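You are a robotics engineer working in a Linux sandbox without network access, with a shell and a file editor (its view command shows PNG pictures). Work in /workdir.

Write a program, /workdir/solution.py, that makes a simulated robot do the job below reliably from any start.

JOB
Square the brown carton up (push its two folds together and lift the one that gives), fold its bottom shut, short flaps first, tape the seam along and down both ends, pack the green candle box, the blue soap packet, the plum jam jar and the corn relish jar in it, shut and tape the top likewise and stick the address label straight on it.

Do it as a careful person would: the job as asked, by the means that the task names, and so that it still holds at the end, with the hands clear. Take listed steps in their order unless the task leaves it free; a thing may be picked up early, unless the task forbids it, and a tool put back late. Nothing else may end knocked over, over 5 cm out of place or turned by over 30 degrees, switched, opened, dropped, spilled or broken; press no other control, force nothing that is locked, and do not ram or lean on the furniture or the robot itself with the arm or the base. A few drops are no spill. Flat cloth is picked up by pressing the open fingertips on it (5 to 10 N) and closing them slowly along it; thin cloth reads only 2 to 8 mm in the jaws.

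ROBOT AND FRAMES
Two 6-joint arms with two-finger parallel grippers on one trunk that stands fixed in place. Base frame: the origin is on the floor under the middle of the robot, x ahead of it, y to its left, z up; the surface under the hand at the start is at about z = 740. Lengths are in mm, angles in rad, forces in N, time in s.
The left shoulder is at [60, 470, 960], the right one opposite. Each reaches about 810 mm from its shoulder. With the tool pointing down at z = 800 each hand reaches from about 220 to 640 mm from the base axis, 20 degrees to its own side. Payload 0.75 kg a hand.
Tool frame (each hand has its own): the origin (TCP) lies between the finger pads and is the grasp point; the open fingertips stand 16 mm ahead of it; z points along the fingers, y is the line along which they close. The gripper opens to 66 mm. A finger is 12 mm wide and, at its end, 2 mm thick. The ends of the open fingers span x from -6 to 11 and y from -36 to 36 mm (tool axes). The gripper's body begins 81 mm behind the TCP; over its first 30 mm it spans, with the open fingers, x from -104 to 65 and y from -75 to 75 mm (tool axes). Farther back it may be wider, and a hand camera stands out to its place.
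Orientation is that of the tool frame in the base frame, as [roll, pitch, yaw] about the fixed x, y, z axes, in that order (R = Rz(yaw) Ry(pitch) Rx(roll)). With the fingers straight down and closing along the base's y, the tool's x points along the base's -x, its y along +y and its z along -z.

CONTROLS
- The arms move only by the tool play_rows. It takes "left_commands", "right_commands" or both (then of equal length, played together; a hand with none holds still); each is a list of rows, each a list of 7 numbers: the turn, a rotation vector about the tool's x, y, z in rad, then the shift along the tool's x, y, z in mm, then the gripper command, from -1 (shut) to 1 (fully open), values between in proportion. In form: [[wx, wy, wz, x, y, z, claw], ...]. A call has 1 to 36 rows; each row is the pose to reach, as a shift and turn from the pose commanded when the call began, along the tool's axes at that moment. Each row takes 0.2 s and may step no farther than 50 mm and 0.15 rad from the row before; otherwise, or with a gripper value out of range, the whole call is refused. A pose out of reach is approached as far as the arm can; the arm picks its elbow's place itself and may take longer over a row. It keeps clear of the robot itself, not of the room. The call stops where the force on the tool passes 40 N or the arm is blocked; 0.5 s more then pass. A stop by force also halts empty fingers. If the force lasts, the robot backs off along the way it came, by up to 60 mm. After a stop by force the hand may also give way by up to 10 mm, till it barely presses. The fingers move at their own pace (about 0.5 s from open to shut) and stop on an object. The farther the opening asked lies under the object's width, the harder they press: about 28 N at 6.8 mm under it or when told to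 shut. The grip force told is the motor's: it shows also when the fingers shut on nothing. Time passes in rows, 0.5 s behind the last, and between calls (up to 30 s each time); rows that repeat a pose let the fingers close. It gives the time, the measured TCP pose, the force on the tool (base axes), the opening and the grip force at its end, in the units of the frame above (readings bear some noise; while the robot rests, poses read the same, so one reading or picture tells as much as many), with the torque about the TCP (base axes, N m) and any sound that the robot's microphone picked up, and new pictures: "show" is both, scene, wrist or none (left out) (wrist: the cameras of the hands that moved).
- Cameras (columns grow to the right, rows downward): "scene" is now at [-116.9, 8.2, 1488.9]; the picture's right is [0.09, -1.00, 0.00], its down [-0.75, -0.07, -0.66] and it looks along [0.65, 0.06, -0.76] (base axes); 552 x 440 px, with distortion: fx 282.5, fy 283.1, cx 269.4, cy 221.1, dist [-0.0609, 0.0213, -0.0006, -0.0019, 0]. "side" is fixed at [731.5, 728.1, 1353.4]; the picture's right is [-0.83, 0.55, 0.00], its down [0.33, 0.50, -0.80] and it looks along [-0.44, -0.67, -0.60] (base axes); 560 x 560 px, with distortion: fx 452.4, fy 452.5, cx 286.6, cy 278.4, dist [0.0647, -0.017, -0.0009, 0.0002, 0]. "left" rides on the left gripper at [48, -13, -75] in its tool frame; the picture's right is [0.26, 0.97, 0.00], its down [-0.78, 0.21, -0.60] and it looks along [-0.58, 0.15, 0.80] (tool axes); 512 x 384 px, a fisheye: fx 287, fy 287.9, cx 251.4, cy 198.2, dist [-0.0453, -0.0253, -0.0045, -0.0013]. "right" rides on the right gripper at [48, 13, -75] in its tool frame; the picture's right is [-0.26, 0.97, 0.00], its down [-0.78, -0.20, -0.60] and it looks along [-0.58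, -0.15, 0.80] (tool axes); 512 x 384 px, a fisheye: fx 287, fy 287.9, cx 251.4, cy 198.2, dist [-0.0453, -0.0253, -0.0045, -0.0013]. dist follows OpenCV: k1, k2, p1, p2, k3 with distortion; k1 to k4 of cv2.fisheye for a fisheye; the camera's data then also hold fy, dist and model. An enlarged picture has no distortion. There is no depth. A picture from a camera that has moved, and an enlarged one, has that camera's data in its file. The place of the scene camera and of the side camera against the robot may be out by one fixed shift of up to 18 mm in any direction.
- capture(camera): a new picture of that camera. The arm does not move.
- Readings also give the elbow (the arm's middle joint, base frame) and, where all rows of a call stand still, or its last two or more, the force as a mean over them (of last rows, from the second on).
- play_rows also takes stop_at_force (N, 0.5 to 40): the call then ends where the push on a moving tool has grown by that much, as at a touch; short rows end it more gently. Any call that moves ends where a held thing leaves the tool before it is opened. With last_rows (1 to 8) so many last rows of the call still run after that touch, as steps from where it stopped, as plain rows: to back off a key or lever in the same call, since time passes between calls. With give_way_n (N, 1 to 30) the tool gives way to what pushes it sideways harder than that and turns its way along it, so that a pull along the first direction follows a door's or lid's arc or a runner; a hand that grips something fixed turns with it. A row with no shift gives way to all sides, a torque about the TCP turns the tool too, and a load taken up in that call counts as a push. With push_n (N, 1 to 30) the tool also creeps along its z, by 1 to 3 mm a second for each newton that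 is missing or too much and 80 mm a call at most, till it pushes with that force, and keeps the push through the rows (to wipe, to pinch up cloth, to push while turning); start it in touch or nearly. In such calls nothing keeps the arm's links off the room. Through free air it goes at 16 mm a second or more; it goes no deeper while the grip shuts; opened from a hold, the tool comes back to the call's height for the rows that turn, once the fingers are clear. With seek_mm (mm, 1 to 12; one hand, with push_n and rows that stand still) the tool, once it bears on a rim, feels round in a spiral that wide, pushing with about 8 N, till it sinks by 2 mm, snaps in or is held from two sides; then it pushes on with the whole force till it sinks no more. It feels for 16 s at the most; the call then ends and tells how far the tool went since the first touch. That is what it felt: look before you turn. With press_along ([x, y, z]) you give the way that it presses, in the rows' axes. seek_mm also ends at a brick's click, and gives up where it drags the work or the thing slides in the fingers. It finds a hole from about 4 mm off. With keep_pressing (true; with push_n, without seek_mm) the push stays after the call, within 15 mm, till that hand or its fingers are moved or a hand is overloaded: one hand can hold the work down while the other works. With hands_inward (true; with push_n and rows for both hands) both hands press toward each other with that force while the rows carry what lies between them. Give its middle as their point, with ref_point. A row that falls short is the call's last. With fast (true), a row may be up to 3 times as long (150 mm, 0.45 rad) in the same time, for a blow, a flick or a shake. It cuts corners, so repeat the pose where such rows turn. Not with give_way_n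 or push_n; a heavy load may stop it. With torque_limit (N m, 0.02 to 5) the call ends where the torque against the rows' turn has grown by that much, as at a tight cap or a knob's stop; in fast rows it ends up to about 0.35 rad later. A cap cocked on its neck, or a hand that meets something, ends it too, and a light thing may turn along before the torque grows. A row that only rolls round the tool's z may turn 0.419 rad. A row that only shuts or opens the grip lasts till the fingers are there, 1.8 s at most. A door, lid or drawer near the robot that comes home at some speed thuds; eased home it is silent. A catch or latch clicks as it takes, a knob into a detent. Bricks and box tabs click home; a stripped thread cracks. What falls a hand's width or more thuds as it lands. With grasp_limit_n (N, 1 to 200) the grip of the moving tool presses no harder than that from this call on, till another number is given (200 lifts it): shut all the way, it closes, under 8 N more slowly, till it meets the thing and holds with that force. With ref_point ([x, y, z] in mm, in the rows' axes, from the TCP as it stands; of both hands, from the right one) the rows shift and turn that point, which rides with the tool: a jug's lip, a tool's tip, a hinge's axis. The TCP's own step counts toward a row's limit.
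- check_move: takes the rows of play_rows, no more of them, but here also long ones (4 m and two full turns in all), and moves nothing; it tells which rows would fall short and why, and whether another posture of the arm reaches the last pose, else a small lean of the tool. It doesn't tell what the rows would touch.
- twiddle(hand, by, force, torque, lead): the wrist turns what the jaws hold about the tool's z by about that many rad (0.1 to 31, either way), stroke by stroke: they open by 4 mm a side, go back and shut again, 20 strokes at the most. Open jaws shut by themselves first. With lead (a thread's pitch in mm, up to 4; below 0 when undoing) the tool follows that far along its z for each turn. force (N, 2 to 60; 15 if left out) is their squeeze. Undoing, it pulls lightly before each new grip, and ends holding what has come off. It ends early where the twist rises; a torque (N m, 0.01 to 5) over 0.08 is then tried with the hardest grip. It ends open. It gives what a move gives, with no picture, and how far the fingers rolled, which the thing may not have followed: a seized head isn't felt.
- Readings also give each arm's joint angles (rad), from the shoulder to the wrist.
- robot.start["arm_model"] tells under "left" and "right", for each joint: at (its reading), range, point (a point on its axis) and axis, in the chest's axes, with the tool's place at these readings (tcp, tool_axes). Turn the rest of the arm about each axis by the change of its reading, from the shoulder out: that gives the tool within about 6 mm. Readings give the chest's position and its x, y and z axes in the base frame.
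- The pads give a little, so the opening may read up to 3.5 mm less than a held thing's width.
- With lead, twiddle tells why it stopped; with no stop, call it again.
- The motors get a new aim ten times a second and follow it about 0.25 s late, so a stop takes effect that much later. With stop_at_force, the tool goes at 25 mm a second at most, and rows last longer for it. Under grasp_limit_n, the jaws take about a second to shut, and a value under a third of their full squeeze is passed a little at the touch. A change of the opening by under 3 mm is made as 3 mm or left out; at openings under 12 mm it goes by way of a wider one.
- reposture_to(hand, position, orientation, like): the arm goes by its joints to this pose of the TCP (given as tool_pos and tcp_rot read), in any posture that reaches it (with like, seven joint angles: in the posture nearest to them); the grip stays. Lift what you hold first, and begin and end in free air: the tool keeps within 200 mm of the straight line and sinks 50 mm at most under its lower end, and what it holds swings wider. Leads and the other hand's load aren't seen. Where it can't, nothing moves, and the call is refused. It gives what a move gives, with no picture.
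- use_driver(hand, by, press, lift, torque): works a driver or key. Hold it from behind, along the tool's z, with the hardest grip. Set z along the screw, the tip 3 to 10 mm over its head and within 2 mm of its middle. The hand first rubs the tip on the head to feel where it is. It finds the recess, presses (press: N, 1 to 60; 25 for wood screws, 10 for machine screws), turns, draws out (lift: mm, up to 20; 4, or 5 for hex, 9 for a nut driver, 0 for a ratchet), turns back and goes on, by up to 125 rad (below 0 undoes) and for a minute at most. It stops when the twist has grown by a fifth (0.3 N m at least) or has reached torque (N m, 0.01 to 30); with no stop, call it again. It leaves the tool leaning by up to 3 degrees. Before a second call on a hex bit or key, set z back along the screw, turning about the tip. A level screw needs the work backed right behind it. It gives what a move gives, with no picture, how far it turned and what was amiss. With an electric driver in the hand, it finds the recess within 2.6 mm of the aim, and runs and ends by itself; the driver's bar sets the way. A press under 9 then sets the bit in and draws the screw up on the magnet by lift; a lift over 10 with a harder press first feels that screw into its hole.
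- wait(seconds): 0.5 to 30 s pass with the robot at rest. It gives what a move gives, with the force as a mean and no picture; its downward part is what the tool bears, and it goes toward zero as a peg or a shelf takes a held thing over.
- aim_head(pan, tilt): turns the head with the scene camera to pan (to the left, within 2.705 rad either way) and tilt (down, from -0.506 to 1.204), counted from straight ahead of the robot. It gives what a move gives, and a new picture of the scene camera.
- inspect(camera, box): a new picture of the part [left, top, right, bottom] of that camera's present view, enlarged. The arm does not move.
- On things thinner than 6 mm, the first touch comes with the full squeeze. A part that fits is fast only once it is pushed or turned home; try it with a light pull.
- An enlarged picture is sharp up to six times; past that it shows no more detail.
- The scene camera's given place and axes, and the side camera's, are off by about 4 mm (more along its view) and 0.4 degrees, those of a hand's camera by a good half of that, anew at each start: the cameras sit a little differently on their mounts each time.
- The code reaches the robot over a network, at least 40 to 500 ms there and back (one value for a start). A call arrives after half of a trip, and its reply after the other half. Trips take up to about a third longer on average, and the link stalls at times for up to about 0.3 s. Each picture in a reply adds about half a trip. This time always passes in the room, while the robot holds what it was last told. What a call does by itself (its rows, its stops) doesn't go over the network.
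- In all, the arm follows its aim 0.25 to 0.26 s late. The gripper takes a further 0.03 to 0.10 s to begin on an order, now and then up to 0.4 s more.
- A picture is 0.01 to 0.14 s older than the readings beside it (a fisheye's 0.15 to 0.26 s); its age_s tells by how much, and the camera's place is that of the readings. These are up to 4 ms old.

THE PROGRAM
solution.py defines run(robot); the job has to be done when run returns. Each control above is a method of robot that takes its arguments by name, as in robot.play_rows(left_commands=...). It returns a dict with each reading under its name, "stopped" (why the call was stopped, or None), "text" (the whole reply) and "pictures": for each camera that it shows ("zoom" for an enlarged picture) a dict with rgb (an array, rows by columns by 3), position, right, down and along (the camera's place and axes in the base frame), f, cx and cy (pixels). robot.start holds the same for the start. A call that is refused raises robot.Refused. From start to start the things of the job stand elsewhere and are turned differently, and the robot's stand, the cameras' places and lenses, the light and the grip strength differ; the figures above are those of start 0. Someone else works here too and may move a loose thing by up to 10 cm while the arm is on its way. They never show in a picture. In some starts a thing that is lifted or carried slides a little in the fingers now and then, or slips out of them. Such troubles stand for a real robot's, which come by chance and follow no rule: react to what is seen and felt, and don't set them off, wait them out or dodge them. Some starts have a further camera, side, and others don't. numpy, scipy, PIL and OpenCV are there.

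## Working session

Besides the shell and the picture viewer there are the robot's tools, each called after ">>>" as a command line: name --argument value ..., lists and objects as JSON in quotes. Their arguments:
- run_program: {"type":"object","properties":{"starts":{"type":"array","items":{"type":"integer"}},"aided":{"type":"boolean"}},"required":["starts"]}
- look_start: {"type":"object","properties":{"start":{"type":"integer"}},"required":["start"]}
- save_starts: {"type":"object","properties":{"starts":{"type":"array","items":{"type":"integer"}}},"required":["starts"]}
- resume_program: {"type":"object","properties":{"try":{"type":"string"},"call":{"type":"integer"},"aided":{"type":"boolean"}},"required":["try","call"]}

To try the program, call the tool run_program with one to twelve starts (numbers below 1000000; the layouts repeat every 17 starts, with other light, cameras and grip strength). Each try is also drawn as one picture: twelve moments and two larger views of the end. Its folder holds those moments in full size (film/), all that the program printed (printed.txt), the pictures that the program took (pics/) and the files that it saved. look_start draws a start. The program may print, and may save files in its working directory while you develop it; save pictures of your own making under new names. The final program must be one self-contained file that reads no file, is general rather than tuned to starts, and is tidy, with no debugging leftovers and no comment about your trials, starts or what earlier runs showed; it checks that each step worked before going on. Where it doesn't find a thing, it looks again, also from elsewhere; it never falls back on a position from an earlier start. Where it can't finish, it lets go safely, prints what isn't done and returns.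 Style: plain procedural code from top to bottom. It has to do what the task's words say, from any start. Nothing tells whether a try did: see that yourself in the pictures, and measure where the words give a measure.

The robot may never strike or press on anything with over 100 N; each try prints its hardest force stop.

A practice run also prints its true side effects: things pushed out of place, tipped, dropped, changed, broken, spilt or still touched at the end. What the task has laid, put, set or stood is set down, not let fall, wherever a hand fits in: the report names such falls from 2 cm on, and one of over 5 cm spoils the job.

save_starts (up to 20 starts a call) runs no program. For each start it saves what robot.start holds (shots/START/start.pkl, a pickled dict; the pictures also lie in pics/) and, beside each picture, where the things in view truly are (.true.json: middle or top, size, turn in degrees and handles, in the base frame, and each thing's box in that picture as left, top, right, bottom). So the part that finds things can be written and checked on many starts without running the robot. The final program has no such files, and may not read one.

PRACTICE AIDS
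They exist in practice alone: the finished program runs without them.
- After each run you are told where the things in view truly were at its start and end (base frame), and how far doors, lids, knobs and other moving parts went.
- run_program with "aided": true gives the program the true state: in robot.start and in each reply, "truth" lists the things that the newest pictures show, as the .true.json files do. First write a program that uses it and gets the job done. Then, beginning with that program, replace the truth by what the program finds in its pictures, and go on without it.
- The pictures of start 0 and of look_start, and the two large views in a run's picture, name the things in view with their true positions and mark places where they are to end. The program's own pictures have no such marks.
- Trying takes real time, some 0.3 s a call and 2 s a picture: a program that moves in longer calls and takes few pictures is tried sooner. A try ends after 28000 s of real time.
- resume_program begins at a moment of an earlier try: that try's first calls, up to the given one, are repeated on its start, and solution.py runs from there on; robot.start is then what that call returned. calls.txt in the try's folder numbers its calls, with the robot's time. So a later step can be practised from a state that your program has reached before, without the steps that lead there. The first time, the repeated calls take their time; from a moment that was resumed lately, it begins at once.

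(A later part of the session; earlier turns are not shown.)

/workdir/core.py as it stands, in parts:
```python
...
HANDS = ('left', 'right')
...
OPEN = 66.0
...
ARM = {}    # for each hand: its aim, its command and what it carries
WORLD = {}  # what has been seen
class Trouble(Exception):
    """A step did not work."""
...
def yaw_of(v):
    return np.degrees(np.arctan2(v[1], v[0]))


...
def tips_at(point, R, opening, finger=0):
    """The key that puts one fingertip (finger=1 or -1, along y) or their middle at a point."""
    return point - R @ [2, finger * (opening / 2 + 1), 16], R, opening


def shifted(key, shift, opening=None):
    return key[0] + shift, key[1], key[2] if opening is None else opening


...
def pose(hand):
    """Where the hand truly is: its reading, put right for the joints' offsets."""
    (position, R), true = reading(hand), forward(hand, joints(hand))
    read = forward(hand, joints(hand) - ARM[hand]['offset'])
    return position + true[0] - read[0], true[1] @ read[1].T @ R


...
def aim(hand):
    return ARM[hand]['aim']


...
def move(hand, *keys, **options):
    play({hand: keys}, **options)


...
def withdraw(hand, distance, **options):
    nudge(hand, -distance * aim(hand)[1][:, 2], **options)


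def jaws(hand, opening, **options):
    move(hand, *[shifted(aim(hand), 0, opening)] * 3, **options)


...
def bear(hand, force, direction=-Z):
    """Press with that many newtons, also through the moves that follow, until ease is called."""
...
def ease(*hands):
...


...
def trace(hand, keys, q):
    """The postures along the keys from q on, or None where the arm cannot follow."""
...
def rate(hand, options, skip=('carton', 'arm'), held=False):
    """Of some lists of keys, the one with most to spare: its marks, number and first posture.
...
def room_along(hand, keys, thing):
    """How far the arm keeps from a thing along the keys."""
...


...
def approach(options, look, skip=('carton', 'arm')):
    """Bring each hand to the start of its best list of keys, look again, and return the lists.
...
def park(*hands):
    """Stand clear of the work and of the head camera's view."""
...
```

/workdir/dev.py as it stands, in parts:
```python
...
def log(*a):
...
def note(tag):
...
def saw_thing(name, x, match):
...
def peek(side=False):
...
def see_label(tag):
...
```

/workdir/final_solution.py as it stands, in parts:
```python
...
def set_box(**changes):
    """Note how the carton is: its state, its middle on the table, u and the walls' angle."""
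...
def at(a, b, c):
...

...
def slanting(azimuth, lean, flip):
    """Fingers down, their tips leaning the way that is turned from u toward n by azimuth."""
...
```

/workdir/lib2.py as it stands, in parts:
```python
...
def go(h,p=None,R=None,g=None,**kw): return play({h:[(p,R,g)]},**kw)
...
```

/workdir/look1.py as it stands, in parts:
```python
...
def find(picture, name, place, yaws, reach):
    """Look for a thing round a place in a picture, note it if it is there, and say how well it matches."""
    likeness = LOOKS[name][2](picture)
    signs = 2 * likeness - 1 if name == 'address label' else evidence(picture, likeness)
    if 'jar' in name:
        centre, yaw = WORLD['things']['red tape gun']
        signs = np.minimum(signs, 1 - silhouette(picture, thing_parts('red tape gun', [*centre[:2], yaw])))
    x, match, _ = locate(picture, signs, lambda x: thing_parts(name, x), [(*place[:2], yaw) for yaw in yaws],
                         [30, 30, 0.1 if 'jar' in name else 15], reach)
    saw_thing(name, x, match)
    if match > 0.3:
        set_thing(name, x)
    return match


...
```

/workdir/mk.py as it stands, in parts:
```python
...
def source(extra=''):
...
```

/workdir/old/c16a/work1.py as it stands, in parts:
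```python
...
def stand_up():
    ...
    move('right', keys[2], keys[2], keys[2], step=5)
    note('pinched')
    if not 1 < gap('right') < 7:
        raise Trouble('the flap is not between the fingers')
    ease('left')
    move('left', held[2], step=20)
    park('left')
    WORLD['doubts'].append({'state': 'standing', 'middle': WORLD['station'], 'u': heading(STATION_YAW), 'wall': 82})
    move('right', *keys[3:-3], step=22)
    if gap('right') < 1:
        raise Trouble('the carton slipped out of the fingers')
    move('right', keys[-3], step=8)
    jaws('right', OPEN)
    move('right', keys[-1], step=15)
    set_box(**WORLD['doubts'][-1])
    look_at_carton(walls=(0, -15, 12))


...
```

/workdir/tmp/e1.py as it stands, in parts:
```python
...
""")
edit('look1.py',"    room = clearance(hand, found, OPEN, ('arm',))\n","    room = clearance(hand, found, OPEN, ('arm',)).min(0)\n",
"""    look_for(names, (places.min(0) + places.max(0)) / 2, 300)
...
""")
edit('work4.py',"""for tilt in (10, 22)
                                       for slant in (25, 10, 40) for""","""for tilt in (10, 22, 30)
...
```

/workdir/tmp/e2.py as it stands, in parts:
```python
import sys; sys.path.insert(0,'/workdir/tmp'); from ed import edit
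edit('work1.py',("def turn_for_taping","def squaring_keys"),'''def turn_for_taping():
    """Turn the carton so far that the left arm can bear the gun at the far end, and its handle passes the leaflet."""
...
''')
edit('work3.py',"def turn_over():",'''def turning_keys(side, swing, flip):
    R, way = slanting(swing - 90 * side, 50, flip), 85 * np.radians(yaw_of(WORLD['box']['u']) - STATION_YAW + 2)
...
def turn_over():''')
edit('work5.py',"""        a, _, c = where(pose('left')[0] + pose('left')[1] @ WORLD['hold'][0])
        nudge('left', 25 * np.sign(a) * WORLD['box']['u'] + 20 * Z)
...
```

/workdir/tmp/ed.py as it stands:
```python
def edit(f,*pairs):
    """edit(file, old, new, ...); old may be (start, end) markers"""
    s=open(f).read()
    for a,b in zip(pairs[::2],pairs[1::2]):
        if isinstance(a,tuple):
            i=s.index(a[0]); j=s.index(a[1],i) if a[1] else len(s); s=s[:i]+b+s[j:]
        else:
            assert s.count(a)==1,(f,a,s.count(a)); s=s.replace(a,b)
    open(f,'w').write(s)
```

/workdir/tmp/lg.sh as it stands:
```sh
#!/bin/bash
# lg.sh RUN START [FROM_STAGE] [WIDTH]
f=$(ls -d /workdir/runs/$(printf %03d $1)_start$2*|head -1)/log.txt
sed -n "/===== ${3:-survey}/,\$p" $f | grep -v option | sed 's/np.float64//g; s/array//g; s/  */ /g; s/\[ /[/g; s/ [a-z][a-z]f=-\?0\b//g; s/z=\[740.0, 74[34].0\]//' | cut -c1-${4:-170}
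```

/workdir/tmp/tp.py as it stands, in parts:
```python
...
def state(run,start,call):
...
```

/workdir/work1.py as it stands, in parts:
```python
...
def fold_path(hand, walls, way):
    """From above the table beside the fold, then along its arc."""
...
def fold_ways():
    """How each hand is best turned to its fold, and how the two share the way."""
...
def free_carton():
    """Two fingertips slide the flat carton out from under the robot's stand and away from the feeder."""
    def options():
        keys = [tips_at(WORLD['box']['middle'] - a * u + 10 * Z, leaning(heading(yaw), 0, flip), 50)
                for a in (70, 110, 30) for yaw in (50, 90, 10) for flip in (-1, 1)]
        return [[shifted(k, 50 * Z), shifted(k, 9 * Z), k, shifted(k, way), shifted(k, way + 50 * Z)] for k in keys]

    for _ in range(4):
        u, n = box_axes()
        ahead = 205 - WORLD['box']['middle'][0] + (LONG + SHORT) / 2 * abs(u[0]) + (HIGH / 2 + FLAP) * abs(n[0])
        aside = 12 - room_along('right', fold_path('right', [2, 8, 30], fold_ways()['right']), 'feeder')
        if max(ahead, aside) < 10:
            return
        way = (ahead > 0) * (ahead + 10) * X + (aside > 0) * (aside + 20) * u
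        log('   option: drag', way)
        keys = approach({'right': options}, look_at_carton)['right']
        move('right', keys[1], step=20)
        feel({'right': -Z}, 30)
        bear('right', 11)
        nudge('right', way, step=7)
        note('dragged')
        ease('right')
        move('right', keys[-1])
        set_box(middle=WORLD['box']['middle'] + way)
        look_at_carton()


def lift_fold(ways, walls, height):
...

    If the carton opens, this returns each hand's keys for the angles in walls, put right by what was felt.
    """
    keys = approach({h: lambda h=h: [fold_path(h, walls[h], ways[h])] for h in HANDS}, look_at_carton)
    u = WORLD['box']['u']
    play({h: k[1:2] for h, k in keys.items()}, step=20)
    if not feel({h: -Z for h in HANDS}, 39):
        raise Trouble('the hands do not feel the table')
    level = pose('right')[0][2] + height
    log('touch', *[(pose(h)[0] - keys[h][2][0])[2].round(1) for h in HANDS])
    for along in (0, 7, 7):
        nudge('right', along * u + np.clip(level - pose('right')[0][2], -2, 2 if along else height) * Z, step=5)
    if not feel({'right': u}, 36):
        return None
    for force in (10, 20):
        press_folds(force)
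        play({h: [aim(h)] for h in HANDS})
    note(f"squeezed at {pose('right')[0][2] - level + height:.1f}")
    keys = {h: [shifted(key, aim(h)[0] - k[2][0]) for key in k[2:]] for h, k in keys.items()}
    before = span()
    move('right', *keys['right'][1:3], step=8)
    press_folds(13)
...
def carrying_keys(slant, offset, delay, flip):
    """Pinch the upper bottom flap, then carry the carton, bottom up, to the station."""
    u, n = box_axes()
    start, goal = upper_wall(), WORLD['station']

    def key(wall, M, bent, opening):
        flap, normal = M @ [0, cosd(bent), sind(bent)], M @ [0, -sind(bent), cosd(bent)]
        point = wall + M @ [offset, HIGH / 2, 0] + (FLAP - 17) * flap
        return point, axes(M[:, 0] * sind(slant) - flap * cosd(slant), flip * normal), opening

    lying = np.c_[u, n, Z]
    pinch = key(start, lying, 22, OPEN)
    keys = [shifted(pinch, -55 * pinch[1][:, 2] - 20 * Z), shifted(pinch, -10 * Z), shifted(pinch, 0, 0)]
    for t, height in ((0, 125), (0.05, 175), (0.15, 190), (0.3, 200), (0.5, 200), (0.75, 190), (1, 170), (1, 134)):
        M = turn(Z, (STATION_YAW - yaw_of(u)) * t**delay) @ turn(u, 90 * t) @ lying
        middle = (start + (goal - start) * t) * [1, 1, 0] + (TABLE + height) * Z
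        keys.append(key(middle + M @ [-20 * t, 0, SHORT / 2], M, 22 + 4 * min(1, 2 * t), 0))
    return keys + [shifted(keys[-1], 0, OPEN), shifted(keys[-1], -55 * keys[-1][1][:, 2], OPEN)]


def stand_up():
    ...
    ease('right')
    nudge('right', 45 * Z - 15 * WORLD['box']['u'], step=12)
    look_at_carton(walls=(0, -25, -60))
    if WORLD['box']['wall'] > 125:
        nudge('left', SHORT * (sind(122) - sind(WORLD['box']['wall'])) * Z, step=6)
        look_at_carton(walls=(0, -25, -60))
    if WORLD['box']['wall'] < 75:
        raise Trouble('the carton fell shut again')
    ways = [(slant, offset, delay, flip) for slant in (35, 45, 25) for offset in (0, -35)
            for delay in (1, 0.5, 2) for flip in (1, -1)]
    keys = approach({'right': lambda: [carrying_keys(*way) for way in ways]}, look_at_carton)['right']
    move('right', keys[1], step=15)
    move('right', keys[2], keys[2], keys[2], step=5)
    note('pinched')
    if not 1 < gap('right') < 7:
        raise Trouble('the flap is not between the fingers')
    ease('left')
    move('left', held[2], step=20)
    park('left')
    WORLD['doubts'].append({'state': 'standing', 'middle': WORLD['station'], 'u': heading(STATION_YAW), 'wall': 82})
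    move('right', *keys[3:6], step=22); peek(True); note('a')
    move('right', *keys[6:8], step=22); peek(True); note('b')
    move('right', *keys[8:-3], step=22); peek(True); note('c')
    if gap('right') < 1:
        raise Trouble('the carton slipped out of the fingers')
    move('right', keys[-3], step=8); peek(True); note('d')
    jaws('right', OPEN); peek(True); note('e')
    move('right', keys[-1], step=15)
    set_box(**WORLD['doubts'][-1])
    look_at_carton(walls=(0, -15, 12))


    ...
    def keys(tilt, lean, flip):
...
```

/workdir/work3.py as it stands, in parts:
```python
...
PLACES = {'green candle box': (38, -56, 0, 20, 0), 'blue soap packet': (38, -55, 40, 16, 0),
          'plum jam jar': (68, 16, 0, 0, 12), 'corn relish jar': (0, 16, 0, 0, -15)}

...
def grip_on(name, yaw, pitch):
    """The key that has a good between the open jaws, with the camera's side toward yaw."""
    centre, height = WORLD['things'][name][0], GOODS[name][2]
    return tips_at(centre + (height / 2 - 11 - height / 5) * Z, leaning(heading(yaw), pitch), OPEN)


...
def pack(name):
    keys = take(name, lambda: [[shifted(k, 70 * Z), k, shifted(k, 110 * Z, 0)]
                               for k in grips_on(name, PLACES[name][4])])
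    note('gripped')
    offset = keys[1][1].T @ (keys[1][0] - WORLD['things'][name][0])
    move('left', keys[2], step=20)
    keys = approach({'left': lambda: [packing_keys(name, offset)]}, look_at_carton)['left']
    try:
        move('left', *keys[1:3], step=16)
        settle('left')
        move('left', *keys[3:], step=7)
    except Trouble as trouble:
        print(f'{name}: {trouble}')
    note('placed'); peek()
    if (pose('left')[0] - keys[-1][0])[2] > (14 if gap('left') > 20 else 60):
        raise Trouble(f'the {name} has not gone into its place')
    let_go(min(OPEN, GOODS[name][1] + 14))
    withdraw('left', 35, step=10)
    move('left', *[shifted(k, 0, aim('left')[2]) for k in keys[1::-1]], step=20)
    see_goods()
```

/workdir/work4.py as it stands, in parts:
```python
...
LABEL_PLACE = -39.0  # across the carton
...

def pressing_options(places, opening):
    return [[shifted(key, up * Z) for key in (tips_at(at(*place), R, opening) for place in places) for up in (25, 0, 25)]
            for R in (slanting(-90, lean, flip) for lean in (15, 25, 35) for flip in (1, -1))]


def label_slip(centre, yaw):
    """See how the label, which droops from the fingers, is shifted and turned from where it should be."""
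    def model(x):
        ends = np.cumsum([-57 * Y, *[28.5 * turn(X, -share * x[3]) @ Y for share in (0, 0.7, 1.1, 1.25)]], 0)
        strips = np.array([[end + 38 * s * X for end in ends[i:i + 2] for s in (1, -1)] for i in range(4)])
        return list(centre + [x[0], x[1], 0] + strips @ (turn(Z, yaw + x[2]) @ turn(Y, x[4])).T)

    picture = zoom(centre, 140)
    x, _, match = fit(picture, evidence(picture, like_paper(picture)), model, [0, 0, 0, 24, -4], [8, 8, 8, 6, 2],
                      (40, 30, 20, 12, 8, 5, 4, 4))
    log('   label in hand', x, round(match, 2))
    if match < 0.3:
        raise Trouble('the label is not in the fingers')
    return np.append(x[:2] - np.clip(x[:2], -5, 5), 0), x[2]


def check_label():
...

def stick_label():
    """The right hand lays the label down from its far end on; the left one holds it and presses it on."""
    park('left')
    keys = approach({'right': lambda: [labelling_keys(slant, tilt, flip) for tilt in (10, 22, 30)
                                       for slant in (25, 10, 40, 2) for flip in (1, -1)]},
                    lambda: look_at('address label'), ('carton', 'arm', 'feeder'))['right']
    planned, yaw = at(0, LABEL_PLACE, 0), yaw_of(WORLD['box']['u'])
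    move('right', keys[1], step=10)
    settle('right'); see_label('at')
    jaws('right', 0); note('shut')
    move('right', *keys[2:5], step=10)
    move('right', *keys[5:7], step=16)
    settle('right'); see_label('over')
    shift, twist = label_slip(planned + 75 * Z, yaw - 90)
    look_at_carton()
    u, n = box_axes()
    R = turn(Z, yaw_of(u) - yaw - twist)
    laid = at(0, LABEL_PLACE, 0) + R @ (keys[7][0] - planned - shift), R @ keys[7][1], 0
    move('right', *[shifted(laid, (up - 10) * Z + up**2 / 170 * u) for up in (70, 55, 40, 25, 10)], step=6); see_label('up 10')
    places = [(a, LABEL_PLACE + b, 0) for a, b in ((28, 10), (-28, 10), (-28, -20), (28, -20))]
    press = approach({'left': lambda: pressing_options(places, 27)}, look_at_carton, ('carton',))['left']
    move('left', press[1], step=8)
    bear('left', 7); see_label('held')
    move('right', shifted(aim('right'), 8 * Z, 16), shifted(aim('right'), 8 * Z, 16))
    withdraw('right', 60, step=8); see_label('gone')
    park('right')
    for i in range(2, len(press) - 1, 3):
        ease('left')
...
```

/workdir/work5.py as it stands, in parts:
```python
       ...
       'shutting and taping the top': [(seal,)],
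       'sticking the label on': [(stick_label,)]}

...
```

>>> resume_program --try "094_start52" --call 111 --aided true

```text
start 52: the program ran to its end; ended at 252 s after 30 calls; force stops 0; side effects: none; picture: runs/096_start52/film.png
truly, at the start (base frame, mm): brown carton middle [415.0, 105.0, 742.0], turned -90.0 degrees; green candle box middle [333.0, 484.0, 760.0], turned -99.0 degrees; brown carton inside top [370.0, 105.0, 828.0], turned -90.0 degrees; blue soap packet middle [410.0, 298.0, 755.0], turned -4.0 degrees; plum jam jar middle [335.0, 375.0, 773.0], turned 77.0 degrees; corn relish jar middle [324.0, 295.0, 773.0], turned -175.0 degrees; address label middle [495.0, -300.0, 815.0], turned -90.0 degrees; brown carton back bottom flap middle [321.0, -65.0, 752.0], turned to 0.0 degrees (shut 90.0, open 0.0); brown carton back wall middle [415.0, -65.0, 752.0], turned to 178.0 degrees (shut 90.0, open 0.0); brown carton right bottom flap middle [325.0, -100.0, 745.0], turned to -0.0 degrees (shut 90.0, open 0.0); brown carton right wall middle [415.0, -100.0, 745.0], turned to 2.0 degrees (shut 90.0, open 0.0); brown carton front bottom flap middle [321.0, 105.0, 742.0], turned to 0.0 degrees (shut 90.0, open 0.0); brown carton back top flap middle [509.0, -65.0, 752.0], turned to 0.0 degrees (shut 90.0, open 0.0); brown carton left bottom flap middle [325.0, 140.0, 749.0], turned to 0.0 degrees (shut 90.0, open 0.0); brown carton left wall middle [415.0, 140.0, 749.0], turned to 2.0 degrees (shut 90.0, open 0.0); brown carton right top flap middle [505.0, -100.0, 745.0], turned to -0.0 degrees (shut 90.0, open 0.0)
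truly, at the end (base frame, mm): brown carton middle [361.0, 91.0, 876.0], turned -163.0 degrees; green candle box middle [333.0, 484.0, 760.0], turned -99.0 degrees; brown carton inside top [387.0, 8.0, 921.0], turned -163.0 degrees; blue soap packet middle [426.0, 326.0, 755.0], turned -3.0 degrees; plum jam jar middle [335.0, 375.0, 773.0], turned 77.0 degrees; corn relish jar middle [324.0, 295.0, 773.0], turned -175.0 degrees; address label middle [495.0, -300.0, 815.0], turned -90.0 degrees; brown carton back bottom flap middle [398.0, -80.0, 970.0], turned to -1.4 degrees (shut 90.0, open 0.0); brown carton back wall middle [398.0, -79.0, 876.0], turned to 95.5 degrees (shut 90.0, open 0.0); brown carton right bottom flap middle [263.0, -31.0, 966.0], turned to 0.0 degrees (shut 90.0, open 0.0); brown carton left bottom flap middle [496.0, 42.0, 966.0], turned to -0.0 degrees (shut 90.0, open 0.0); brown carton right wall middle [263.0, -31.0, 876.0], turned to 84.5 degrees (shut 90.0, open 0.0); brown carton front bottom flap middle [361.0, 91.0, 970.0], turned to 0.0 degrees (shut 90.0, open 0.0); brown carton left wall middle [496.0, 42.0, 876.0], turned to 84.5 degrees (shut 90.0, open 0.0); brown carton back top flap middle [397.0, -78.0, 783.0], turned to 1.3 degrees (shut 90.0, open 0.0); brown carton right top flap middle [263.0, -31.0, 787.0], turned to -0.5 degrees (shut 90.0, open 0.0)
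truly, parts that move: brown carton back bottom flap turns from 90 (shut) to 0 (open) degrees: 0 at the start, -13.5 to 0 on the way, -1.4 at the end; brown carton back wall turns from 90 (shut) to 0 (open) degrees: 178 at the start, 45 to 178 on the way, 95.5 at the end; brown carton right bottom flap turns from 90 (shut) to 0 (open) degrees: -0 at the start, -0 to -0 on the way, 0 at the end; brown carton right wall turns from 90 (shut) to 0 (open) degrees: 2 at the start, 2 to 135 on the way, 84.5 at the end; brown carton front bottom flap turns from 90 (shut) to 0 (open) degrees: 0 at the start, 0 to 0 on the way, 0 at the end; brown carton back top flap turns from 90 (shut) to 0 (open) degrees: 0 at the start, 0 to 1.4 on the way, 1.3 at the end; brown carton left bottom flap turns from 90 (shut) to 0 (open) degrees: 0 at the start, 0 to 0 on the way, -0 at the end; brown carton left wall turns from 90 (shut) to 0 (open) degrees: 2 at the start, 2 to 135 on the way, 84.5 at the end
done 251.1
```

```bash
cd /workdir && export OMP_NUM_THREADS=1 && tmp/lg.sh 96 52 "stand_up()" 200 | grep -v " l: e"
```

```text
[111 202.9] ===== stand_up()
[111 202.9] ===== stand_up()
[113 208.1] look [417. -7.] yaw 90 wall 116 m 0.88 err [4. 2. 0. -1.] 
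[118 213.6] look [418. -14.] yaw 90 wall 122 m 0.91 err [5. 1. -0. -0.] 
[121 224.3] look [418. -14.] yaw 90 wall 122 m 0.83 err [5. 2. 0. -0.] 
[129 239.0] true [317. 41.] yaw 83 wall 87 tilt=37 z=822 
[131 241.6] true [359. 23.] yaw 62 wall 87 tilt=70 z=877 
[133 244.8] true [352. -3.] yaw 34 wall 87 tilt=112 z=928 bbf=-3
[135 247.0] true [355. -2.] yaw 34 wall 87 tilt=112 z=888 bbf=-3
[137 249.1] true [355. 15.] yaw 34 wall 85 tilt=101 z=856 bbf=-2
[139 251.1] look [385. 7.] yaw 17 wall 85 m 0.90 err [7. 1. 0. 0.] 
[139 251.1] ===== end
[139 251.1] END
[140 251.1] true [378. 6.] yaw 17 wall 84 
[141 251.1] true [378. 6.] yaw 17 wall 84 
```

```bash
cd /workdir && export OMP_NUM_THREADS=1 && python3 - <<'E'
import sys; sys.path.insert(0,'tmp')
from ed import edit
edit('work1.py',
"""    move('right', *keys[3:6], step=22); peek(True); note('a')
    move('right', *keys[6:8], step=22); peek(True); note('b')
    move('right', *keys[8:-3], step=22); peek(True); note('c')
""","""    move('right', *keys[3:-3], step=22)
""",
"""step=8); peek(True); note('d')
    jaws('right', OPEN); peek(True); note('e')
""","""step=8); peek(); note('down')
    jaws('right', OPEN)
""",
"(1, 170), (1, 134))","(1, 170), (1, 132))",
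"22 + 4 * min(1, 2 * t), 0))","np.interp(t, [0.5, 1], [22, 3]), 0))",
"""        aside = 12 - room_along('right', fold_path('right', [2, 8, 30], fold_ways()['right']), 'feeder')
""","""        low = [shifted(key, -10 * Z) for key in fold_path('right', [2, 8, 30], fold_ways()['right'])]
        aside = 18 - room_along('right', low, 'feeder')
""",
"""    level = pose('right')[0][2] + height
    log('touch', *[(pose(h)[0] - keys[h][2][0])[2].round(1) for h in HANDS])
""","""    level = pose('right')[0][2] + height
    log('touch', *[(pose(h)[0] - keys[h][2][0])[2].round(1) for h in HANDS])
    if (pose('right')[0] - keys['right'][2][0])[2] > -1:
        WORLD['blocks']['feeder'][1][:] += 10
        raise Trouble('the right hand has met something above the table')
""")
edit('work3.py',
"'plum jam jar': (68, 16, 0, 0, 12), 'corn relish jar': (0, 16, 0, 0, -15)","'plum jam jar': (68, 20, 0, 0, 12), 'corn relish jar': (0, 20, 0, 0, -15)",
"(height / 2 - 11 - height / 5) * Z","(height / 2 - 6 - 0.57 * height) * Z",
"> (14 if gap","> (27 if gap")
E
grep -h touch runs/09[34]_start*/log.txt | awk '{print $4,$5}' | tr '\n' ';'; echo; tmp/lg.sh 94 57 stick_label 220 | head -30; tmp/lg.sh 94 56 stick_label 220 | head -30
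```

```text
-0.7 -9.0;-0.1 -9.6;0.7 -10.1;0.6 -7.7;-1.7 -10.7;-2.4 -11.4;-1.0 -8.8;0.1 -10.7;1.4 -10.2;-0.3 -9.1;-0.1 -7.0;0.5 -9.9;-1.1 -11.1;-0.3 -10.8;0.1 -9.5;0.9 -9.0;-0.3 -11.0;-0.3 -10.6;-0.3 -10.5;-0.7 -10.2;-1.8 -11.0;-0.5 5.7;-0.6 5.5;-0.7 5.1;-0.5 5.4;-0.6 5.3;-0.6 4.7;-0.7 4.3;-0.6 5.2;-0.6 4.4;-0.6 4.7;-0.7 4.4;-0.5 4.6;-0.4 4.2;-0.3 4.3;-0.5 3.9;-0.6 4.5;-0.8 3.4;-0.6 4.9;-0.5 4.4;-0.6 3.8;-0.3 4.1;-0.5 4.8;-0.7 3.7;-0.7 4.3;-1.3 -8.8;-1.0 -7.9;
[548 1203.1] ===== stick_label
[550 1205.6] !! ["right hand out of reach, approached as far as the arm can: row 15 (row 15: the arm would meet the robot's body; short by 7.0 mm and 0.035 rad)"]
[552 1214.1] saw address [424. -412. -126.] m 0.90 err [-10. -1. -0.]
[556 1220.0] at l: e=[-2.8 -0.1 0.1] F=[3. 1. 3.] gap=66 r: e=[0.4 0.4 -0. ] F=[-2. 1. 3.] gap=36
[557 1220.0] label [-241. -349. -28.] -169 0 [814.0, 816.0]
[558 1222.4] shut l: e=[-2.8 -0.1 0.1] F=[5. 1. 2.] gap=66 r: e=[0.9 -0.5 -0. ] F=[-5. -2. 4.] gap=1
[562 1234.2] over l: e=[-2.9 -0.1 0.1] F=[4. 1. 2.] gap=66 r: e=[-0.5 -0.3 0.1] F=[-5. -3. 2.] gap=0
[563 1234.2] label [6. -47. 60.] -89 19 [885.0, 920.0]
[564 1234.2] label in hand [-0.3 -1.3 1.1 19.2 -4.4] 0.78
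[565 1234.2] look [372. 8.] yaw 43 wall 92 m 0.78 err [-8. -2. 0. 1.] btf=90 ftf=90 ltf=90 rtf=90
[566 1240.8] up 10 l: e=[-2.9 -0.1 0.1] F=[4. 1. 2.] gap=66 r: e=[1.7 0.1 5.7] F=[0. -1. 8.] gap=0
[567 1240.8] label [10. -48. 10.] -90 10 [845.0, 861.0]
[569 1248.2] look [372. 8.] yaw 43 wall 92 m 0.85 err [-8. -2. 0. 1.] btf=90 ftf=90 ltf=90 rtf=90
[575 1256.2] held l: e=[2. -0.5 5.7] F=[1. 1. 6.] gap=26 r: e=[1.9 -0.1 5.6] F=[-2. -2. 10.] gap=0
[576 1256.2] label [10. -48. 10.] -90 16 [845.0, 861.0]
[578 1260.9] gone l: e=[1.3 -1. 5.8] F=[0. -2. 2.] gap=27 r: e=[0.9 -0.1 -0.3] F=[-5. -2. 2.] gap=16
[579 1260.9] label [-2. -103. 10.] -85 10 [845.0, 861.0]
[586 1286.7] end l: e=[-1.1 -1.7 -0.5] F=[5. 1. 3.] gap=27 r: e=[-0.7 0.1 -5. ] F=[4. -0. 2.] gap=16
[587 1286.7] label [-416. -357. 176.] -57 89 [956.0, 1083.0]
[588 1286.7] look [372. 8.] yaw 43 wall 92 m 0.91 err [-5. 1. 0. 3.] 
[588 1286.7] label on top [46.8 -85.9] -14.5 0.04
[588 1286.7] TROUBLE the label is not straight on the carton stick_label:2142 check_label:2106
[595 1298.5] marks [6025.]
[596 1298.5] look [372. 8.] yaw 43 wall 91 m 0.92 err [-5. 1. 0. 3.] 
[597 1298.5] saw tape [493. 310. -80.] m 0.71
[600 1309.5] saw address [285. -348. -165.] m 0.39 err [-42. 17. 15.]
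[602 1317.3] !! ["right hand out of reach, approached as far as the arm can: row 21 (row 21: the arm would meet the robot's body; short by 13.0 mm and 0.052 rad)"]
[603 1322.4] !! ["right hand out of reach, approached as far as the arm can: row 1 (row 1: the arm would meet the robot's body; short by 18.0 mm and 0.087 rad)"]
[604 1323.6] !! ["right hand out of reach, approached as far as the arm can: row 1 (row 1: the arm would meet the robot's body; short by 18.0 mm and 0.087 rad)"]
[605 1324.7] !! ["right hand out of reach, approached as far as the arm can: row 1 (row 1: the arm would meet the robot's body; short by 17.0 mm and 0.087 rad)"]
[559 1100.8] ===== stick_label
[562 1109.7] saw address [400. -297. -90.] m 0.91 err [5. 3. 0.]
[565 1113.9] at l: e=[-2.1 0.7 0. ] F=[5. 0. 2.] gap=66 r: e=[0.5 0.1 -0.9] F=[-2. -0. -4.] gap=36
[566 1113.9] label [-213. -226. -28.] -138 0 [814.0, 816.0]
[567 1115.8] shut l: e=[-2.2 0.7 0.1] F=[4. 1. 1.] gap=66 r: e=[1.3 1.2 3.8] F=[-4. -2. 5.] gap=0
[570 1125.7] over l: e=[-2.2 0.7 0.1] F=[3. 1. 1.] gap=66 r: e=[0.4 0. -1.5] F=[-5. -2. 1.] gap=0
[571 1125.7] label [-7. -42. 59.] -90 19 [886.0, 919.0]
[572 1125.7] label in hand [0.7 -2.3 -0.2 19.7 -2.9] 0.78
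[573 1125.7] look [368. 10.] yaw 48 wall 93 m 0.81 err [4. 2. 0. 1.] btf=90 ftf=90 ltf=90 rtf=90
[574 1131.4] up 10 l: e=[-2.2 0.7 0.1] F=[4. 1. 2.] gap=66 r: e=[2.6 0.7 7.1] F=[-2. -0. 8.] gap=0
[575 1131.4] label [-2. -43. 10.] -90 11 [845.0, 862.0]
[577 1138.4] look [368. 10.] yaw 48 wall 93 m 0.87 err [4. 3. 0. 1.] btf=90 ftf=90 ltf=90 rtf=90
[584 1146.3] held l: e=[2.3 0.4 2.7] F=[-4. 5. 5.] gap=27 r: e=[3. 0.4 7. ] F=[-2. 1. 10.] gap=0
[585 1146.3] label [-3. -44. 10.] -90 21 [845.0, 862.0]
[587 1150.2] gone l: e=[2.7 -0.8 2.9] F=[2. -3. 1.] gap=27 r: e=[0.1 0.1 -1. ] F=[-1. -1. -3.] gap=16
[588 1150.2] label [-4. -45. 2.] -89 0 [845.0, 845.0]
[600 1180.5] end l: e=[0.8 -0.7 -1.4] F=[4. 1. 2.] gap=27 r: e=[-2.3 -1.4 -1.5] F=[4. -2. 3.] gap=16
[601 1180.5] label [-4. -45. 2.] -89 0 [845.0, 845.0]
[602 1180.5] look [368. 9.] yaw 48 wall 92 m 0.75 err [8. 7. 0. 5.] 
[602 1180.5] label on top [1.1 -46.4] 1.0 0.91
[602 1180.5] ===== end
[602 1180.5] END
[603 1180.5] true [360. 2.] yaw 48 wall 88 
[604 1180.5] true [360. 2.] yaw 48 wall 88 
```

```bash
cd /workdir && export OMP_NUM_THREADS=1 && python3 - <<'E'
import sys; sys.path.insert(0,'tmp')
from ed import edit
edit('work4.py',
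("def pressing_options(","def label_slip("),'''def pressing_options():
    """Two left fingertips press on each quarter of the label."""
    places = [at(a, LABEL_PLACE + b, -6) for a, b in ((28, 10), (-28, 10), (-28, -20), (28, -20))]
    return [[tips_at(place + up * Z, R, 27) for place in places for up in (32, 0, 32)]
            for R in (slanting(-90, lean, flip) for lean in (15, 25, 35) for flip in (1, -1))]


''',
("def stick_label():","    park('left')\n    keys = approach({'right'"),'''def lay_label():
    """The right hand lays the label down from its far end on; the left one holds it while the right lets go."""
''',
("    places = [(a, LABEL_PLACE + b, 0)",None),'''    press = approach({'left': pressing_options}, look_at_carton, ('carton',))['left']
    move('left', press[1], step=8)
    bear('left', 14); see_label('held')
    move('right', shifted(aim('right'), 8 * Z, 16), shifted(aim('right'), 8 * Z, 16))
    withdraw('right', 60, step=8); see_label('gone')
    park('right')
    ease('left')
    move('left', press[2], step=10)


def press_label():
    keys = approach({'left': pressing_options}, look_at_carton)['left']
    for i in range(0, len(keys), 3):
        move('left', *keys[i:i + 2], step=10)
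        bear('left', 11)
        ease('left')
        move('left', keys[i + 2], step=15)
    withdraw('left', 50)
    park('left'); see_label('end')
    check_label()
''')
edit('work5.py',"[(stick_label,)]","[(lay_label,), (press_label,)]")
edit('look1.py',"""    saw_thing(name, x, match)
""","""    saw_thing(name, x, match)
    if name == 'address label':
        match -= 0.3  # the bare feeder has white on it too
""")
E
sed -i 's/^stick_label$/lay_label\npress_label/' stages.txt; cat stages.txt | tr '\n' ' '; python3 dry.py
```

```text
survey calibrate open_carton fold_bottom_short_flaps turn_for_taping seal turn_top_up turn_for_taping2 spread_flaps pack,'green candle box' pack,'blue soap packet' pack,'plum jam jar' pack,'corn relish jar' seal2 lay_label press_label --- 0: 300 calls 778.4 s, cpu 9 lay_label:l(arm=-12)
   option: drag [30.4  0.   0. ]
   option: yaw 36
   option (0, 24)
   option: yaw 42
--- 1: 302 calls 786.6 s, cpu 10 lay_label:l(arm=-12)
   option: slide blue soap packet [410. 298.] [429. 328.] 7.0 [3, 26]
   option: yaw 34
   option (0, 24)
   option: yaw 42
--- 2: 307 calls 822.0 s, cpu 9 lay_label:l(arm=-12)
   option: slide blue soap packet [468. 209.] [347. 434.] 85.0 [-9, 139]
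   option: yaw 34
   option (0, 24)
   option: yaw 42
--- 3: 310 calls 812.4 s, cpu 10 lay_label:l(arm=-12)
   option: slide corn relish jar [305. 205.] [365. 445.] 85.0 [-25, 114]
   option: slide blue soap packet [410. 198.] [311. 258.] 7.0 [-36, 35]
   option: yaw 34
   option (0, 24)
   option: yaw 42
--- 4: 317 calls 823.6 s, cpu 10 pack,'green candle box':l8(jam=-3) pack,'blue soap packet':l7(stand=-18) lay_label:l(arm=-12)
   option: drag [26.6 36.3  0. ]
   option: slide blue soap packet [314. 245.] [240. 470.] 85.0 [2, 127]
   option: yaw 38
   option (0, 24)
   option: yaw 42
--- 5: 317 calls 805.4 s, cpu 10 lay_label:l(arm=-12)
   option: drag [35.5  0.   0. ]
   option: drag [-0.  31.3  0. ]
   option: yaw 42
   option (0, 24)
   option: yaw 48
--- 6: 314 calls 819.6 s, cpu 10 pack,'green candle box':l8(relish=-3) lay_label:l(arm=-13)
   option: slide corn relish jar [242. 206.] [347. 476.] 85.0 [-10, 159]
   option: slide blue soap packet [327. 176.] [358. 296.] 7.0 [-6, 31]
   option: drag [59.5  0.   0. ]
   option: yaw 34
   option (0, 24)
   option: yaw 42
--- 7: 294 calls 772.4 s, cpu 9 lay_label:l(arm=-12)
   option: yaw 34
   option (0, 24)
   option: yaw 42
--- 8: 37 calls 90.0 s, cpu 2 
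   option: slide corn relish jar [398. 206.] [412. 401.] 85.0 [2, 130]
TROUBLE in open_carton the right hand cannot reach [ 337. -174.  925.] ['open_carton:1379', 'g:2368', 'stand_up:1350', 'approach:527', 'choose:2309', 'choose:456']
--- 9: 310 calls 818.8 s, cpu 9 lay_label:l(arm=-12)
   option: slide corn relish jar [360. 135.] [360. 420.] 85.0 [-39, 119]
   option: slide blue soap packet [472. 110.] [525. 230.] 7.0 [-68, 32]
   option: yaw 34
   option (0, 24)
   option: yaw 42
--- 10: 321 calls 828.6 s, cpu 10 open_carton:r(feeder=-17) pack,'corn relish jar':l5(carton=-12) lay_label:l(arm=-12)
   option: slide green candle box [422. 253.] [430. 283.] 7.0 [3, 27]
   option: slide corn relish jar [340. 148.] [370. 208.] 7.0 [-12, 14]
   option: drag [ 2.8 53.2 -0. ]
   option: drag [ 1.6 30.2 -0. ]
   option: yaw 34
   option (0, 24)
   option: yaw 42
--- 11: 313 calls 820.0 s, cpu 11 open_carton:r(feeder=-17) pack,'green candle box':l8(jam=-5) lay_label:l(arm=-13)
   option: slide corn relish jar [273. 312.] [273. 537.] 85.0 [1, 158]
   option: drag [38.5 49.9  0. ]
   option: drag [-5.9 33.5  0. ]
   option: yaw 34
   option (0, 24)
   option: yaw 42
--- 12: 308 calls 805.2 s, cpu 10 lay_label:l(arm=-12)
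   option: yaw 40
   option (25, 24)
   option: yaw 46
--- 13: 300 calls 800.0 s, cpu 9 lay_label:l(arm=-12)
   option: yaw 34
   option (25, 24)
   option: yaw 42
--- 14: 310 calls 815.6 s, cpu 11 pack,'green candle box':l8(jam=-6) lay_label:l(arm=-12)
   option: slide corn relish jar [335. 171.] [453. 276.] 7.0 [-6, 47]
   option: drag [24.5  0.   0. ]
   option: yaw 34
   option (0, 24)
   option: yaw 42
--- 15: 315 calls 815.0 s, cpu 11 lay_label:l(arm=-13)
   option: slide plum jam jar [313. 335.] [394. 380.] 7.0 [2, 47]
   option: slide corn relish jar [274. 252.] [274. 372.] 7.0 [-1, 26]
   option: drag [23.4 31.8  0. ]
   option: yaw 34
   option (0, 24)
   option: yaw 42
--- 16: 295 calls 770.8 s, cpu 9 turn_over:r(table=-8,feeder=-7) lay_label:l(arm=-12)
   option: yaw 34
   option (50, 24)
   option: yaw 42
```

```bash
cd /workdir && export OMP_NUM_THREADS=1 && cat tmp/tp.py | head -30; ls runs | grep -E "_start(8|25|42|59)$"; cat > tmp/t1.py <<'E'
import sys; sys.path.insert(0,'tmp'); sys.path.insert(0,'.')
import pickle,glob,numpy as np, mk
M={'DRY':True}; exec(compile(mk.source('\nSTAGES=[]\n'),'sol','exec'),M); globals().update({k:v for k,v in M.items() if k[0]!='_'})
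def load(run,start,mark):
    d=glob.glob(f'runs/{run:03d}_start{start}')[0]; l=[l for l in open(d+'/log.txt') if '===== '+mark in l]
    if not l: return False
    call=int(l[0][1:].split()[0]); f=open(d+'/state.pkl','rb')
    while True:
        s=pickle.load(f)
        if s[0]==call: break
    a,w,e=pickle.loads(s[1]); ARM.update(a); WORLD.clear(); WORLD.update(w); return True
if __name__=='__main__':
  for run,st in [(94,s) for s in (51,52,53,54,56,57,59,60,61,65,66)]+[(93,s) for s in (38,41,45,46,47,50)]:
    if not load(run,st,'stand_up'): continue
    set_box(wall=122)
    ways=[(slant,offset,delay,flip) for slant in (35,45,25) for offset in (0,-35) for delay in (1,.5,2) for flip in (1,-1)]
    m,i,q=rate('right',[carrying_keys(*w) for w in ways])
    Q=trace('right',carrying_keys(*ways[i]),q) if i is not None else np.zeros((1,6))
    print(st,st%17,round(m,1),ways[i or 0],Q[0].round(1),Q[-1].round(1),np.abs(Q[:,4]).min().round(2))
E
python3 tmp/t1.py
```

```text
"""offline: pictures of a run with the program's state at that time"""
import sys; sys.path.insert(0,'/workdir'); sys.path.insert(0,'/workdir/tmp')
import mk,glob,json,pickle,numpy as np,cv2
from pic import files
exec(compile(mk.source(),'sol','exec'))
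def log(*a): print(*a)
def unpickle(f):
    f=open(f,'rb')
    while True:
        try: yield pickle.load(f)
        except EOFError: return
def shots(run,start):
    S=list(_shots(run,start)); CASTS.clear()
    for x in S[:18]:
        cam=files(run,start,[x[0]])[0].split('_')[-1][:-4]
        if cam not in CASTS: x[4]()
    return S
def _shots(run,start):
    d=glob.glob(f'/workdir/runs/{run:03d}_start{start}')[0]
    for call,stage,truth,arms,box in unpickle(d+'/truth.pkl'):
        def get(call=call,box=box):
            f=files(run,start,[call])[0]; raw=json.load(open(f[:-3]+'json')); raw['rgb']=cv2.imread(f)[...,::-1].copy()
            from vis import load
            cam=f.split('_')[-1][:-4]; p=develop({'pictures':{cam:load(f) if 'position' not in raw else raw}},cam); WORLD.update(blocks={},things=dict(box['things']),box=dict(box)); ERRORS.update(box['errors'])
            return moved(p,p['position'],ERRORS['scene']) if 'zoom' in f else p
        yield call,stage,{t['name']:t for t in truth},box,get
def state(run,start,call):
    for c,b in unpickle(glob.glob(f'/workdir/runs/{run:03d}_start{start}')[0]+'/state.pkl'):
        if c==call: a,w,e=pickle.loads(b); ARM.update(a); WORLD.clear(); WORLD.update(w); ERRORS.update(e); LINK['stage']=''; return
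    raise KeyError(call)
062_start8
063_start8
089_start25
090_start25
091_start25
094_start59
51 0 30.3 (25, 0, 1, -1) [ 1.6  0.4  2.1 -1.8  0.9  1. ] [ 0.9  0.2  1.5 -0.1  1.1  0.3] 0.81
52 1 33.0 (35, 0, 1, -1) [ 1.4  0.4  2.  -2.   0.9  1.2] [ 0.9  0.1  1.7 -0.2  0.8  0.4] 0.66
53 2 33.9 (35, 0, 1, -1) [ 1.3  0.2  2.5 -2.4  0.9  1.5] [ 0.9  0.1  1.6 -0.2  0.8  0.4] 0.47
54 3 32.5 (35, 0, 1, -1) [ 1.4  0.2  2.4 -2.1  0.9  1.4] [ 0.9  0.1  1.7 -0.2  0.8  0.4] 0.64
56 5 30.4 (25, 0, 1, -1) [ 1.7  0.5  1.8 -1.5  1.1  0.9] [ 0.9  0.2  1.5 -0.1  1.1  0.3] 0.93
57 6 30.1 (25, 0, 1, -1) [ 1.7  0.3  2.3 -1.6  1.1  1.1] [ 0.9  0.2  1.5 -0.1  1.1  0.3] 0.93
59 8 22.6 (25, 0, 2, -1) [ 0.9  0.1  2.6  0.1 -0.8 -1.4] [ 0.8  0.2  1.4 -0.1  1.1  0.3] 0.07
60 9 34.3 (35, 0, 1, -1) [ 1.4  0.4  2.2 -1.9  1.   1.2] [ 0.9  0.1  1.6 -0.1  0.8  0.3] 0.7
61 10 34.0 (35, 0, 1, -1) [ 1.3  0.2  2.5 -2.3  0.9  1.4] [ 0.9  0.1  1.6 -0.2  0.8  0.4] 0.55
65 14 29.7 (25, 0, 1, -1) [ 1.5  0.1  2.7 -2.2  0.9  1.4] [ 0.9  0.2  1.5 -0.1  1.1  0.3] 0.58
66 15 32.0 (35, 0, 1, -1) [ 1.3  0.2  2.5 -2.6  0.9  1.6] [ 0.9  0.1  1.7 -0.2  0.8  0.4] 0.37
38 4 30.1 (25, 0, 1, -1) [ 1.5  0.3  2.3 -1.9  0.9  1.1] [ 0.9  0.2  1.5 -0.1  1.1  0.3] 0.75
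41 7 30.3 (25, 0, 1, -1) [ 1.6  0.4  2.  -1.7  1.   1. ] [ 0.9  0.2  1.5 -0.1  1.1  0.3] 0.92
45 11 29.6 (25, 0, 1, -1) [ 1.6  0.5  1.9 -1.7  1.   0.9] [ 0.9  0.2  1.5 -0.1  1.1  0.3] 0.85
46 12 30.4 (25, 0, 1, -1) [ 1.6  0.5  1.9 -1.7  1.   0.9] [ 0.9  0.2  1.5 -0.1  1.1  0.3] 0.88
47 13 32.9 (35, 0, 1, -1) [ 1.5  0.6  1.8 -1.7  1.   1. ] [ 0.9  0.1  1.7 -0.2  0.8  0.4] 0.68
50 16 30.4 (25, 0, 1, -1) [ 1.6  0.5  1.9 -1.6  1.   0.9] [ 0.9  0.2  1.5 -0.1  1.1  0.3] 0.93
```

```bash
cd /workdir && export OMP_NUM_THREADS=1 && sed -i 's/for slant in (35, 45, 25) for offset/for slant in (35, 45, 25, 12, 0) for offset/' work1.py && sed -i 's/(35,45,25)/(35,45,25,12,0)/' tmp/t1.py && python3 tmp/t1.py && python3 dry.py 8 2 && python3 mk.py survey press_label
```

```text
51 0 30.4 (12, 0, 2, -1) [ 1.7  0.5  1.8 -1.5  1.1  0.8] [ 0.9  0.4  1.1 -0.   1.4  0.3] 1.03
52 1 33.0 (35, 0, 1, -1) [ 1.4  0.4  2.  -2.   0.9  1.2] [ 0.9  0.1  1.7 -0.2  0.8  0.4] 0.66
53 2 33.9 (35, 0, 1, -1) [ 1.3  0.2  2.5 -2.4  0.9  1.5] [ 0.9  0.1  1.6 -0.2  0.8  0.4] 0.47
54 3 32.5 (35, 0, 1, -1) [ 1.4  0.2  2.4 -2.1  0.9  1.4] [ 0.9  0.1  1.7 -0.2  0.8  0.4] 0.64
56 5 30.4 (25, 0, 1, -1) [ 1.7  0.5  1.8 -1.5  1.1  0.9] [ 0.9  0.2  1.5 -0.1  1.1  0.3] 0.93
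57 6 30.6 (12, 0, 1, -1) [ 1.7  0.4  2.1 -1.3  1.3  0.9] [ 0.9  0.4  1.1 -0.   1.4  0.3] 1.19
59 8 29.3 (12, -35, 1, -1) [ 1.   0.1  2.6 -2.6  0.8  1.4] [0.8 0.3 1.2 0.  1.4 0.2] 0.39
60 9 34.3 (35, 0, 1, -1) [ 1.4  0.4  2.2 -1.9  1.   1.2] [ 0.9  0.1  1.6 -0.1  0.8  0.3] 0.7
61 10 34.0 (35, 0, 1, -1) [ 1.3  0.2  2.5 -2.3  0.9  1.4] [ 0.9  0.1  1.6 -0.2  0.8  0.4] 0.55
65 14 30.4 (12, 0, 1, -1) [ 1.6  0.1  2.5 -1.8  1.   1.1] [ 0.9  0.4  1.1 -0.   1.4  0.3] 0.87
66 15 32.0 (35, 0, 1, -1) [ 1.3  0.2  2.5 -2.6  0.9  1.6] [ 0.9  0.1  1.7 -0.2  0.8  0.4] 0.37
38 4 30.7 (12, 0, 1, -1) [ 1.6  0.4  2.1 -1.6  1.1  0.9] [ 0.9  0.4  1.1 -0.   1.4  0.3] 0.99
41 7 30.5 (12, 0, 2, -1) [ 1.6  0.5  1.8 -1.4  1.2  0.8] [ 0.9  0.4  1.1 -0.   1.4  0.3] 1.13
45 11 29.6 (25, 0, 1, -1) [ 1.6  0.5  1.9 -1.7  1.   0.9] [ 0.9  0.2  1.5 -0.1  1.1  0.3] 0.85
46 12 30.4 (25, 0, 1, -1) [ 1.6  0.5  1.9 -1.7  1.   0.9] [ 0.9  0.2  1.5 -0.1  1.1  0.3] 0.88
47 13 32.9 (35, 0, 1, -1) [ 1.5  0.6  1.8 -1.7  1.   1. ] [ 0.9  0.1  1.7 -0.2  0.8  0.4] 0.68
50 16 30.4 (25, 0, 1, -1) [ 1.6  0.5  1.9 -1.6  1.   0.9] [ 0.9  0.2  1.5 -0.1  1.1  0.3] 0.93
--- 8: 304 calls 823.0 s, cpu 9 stand_up:r(el=0.23) lay_label:l(arm=-14)
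   option: slide corn relish jar [398. 206.] [412. 401.] 85.0 [2, 130]
   option: yaw 34
   option (0, 24)
   option: yaw 42
--- 2: 307 calls 822.0 s, cpu 9 lay_label:l(arm=-12)
   option: slide blue soap packet [468. 209.] [347. 434.] 85.0 [-9, 139]
   option: yaw 34
   option (0, 24)
   option: yaw 42
```

```bash
cd /workdir && export OMP_NUM_THREADS=1 && python3 - <<'E'
import sys; sys.path.insert(0,'tmp')
from ed import edit
edit('work1.py',"""    ways = [(slant, offset, delay, flip) for slant in (35, 45, 25, 12, 0) for offset in (0, -35)
""","""    turned = max(0, yaw_of(WORLD['box']['u']) - 97)
    ways = [(slant - turned, offset, delay, flip) for slant in (35, 45, 25) for offset in (0, -35)
""")
E
python3 dry.py 8 && python3 mk.py survey press_label
```

```text
--- 8: 304 calls 823.0 s, cpu 9 lay_label:l(arm=-14)
   option: slide corn relish jar [398. 206.] [412. 401.] 85.0 [2, 130]
   option: yaw 34
   option (0, 24)
   option: yaw 42
```

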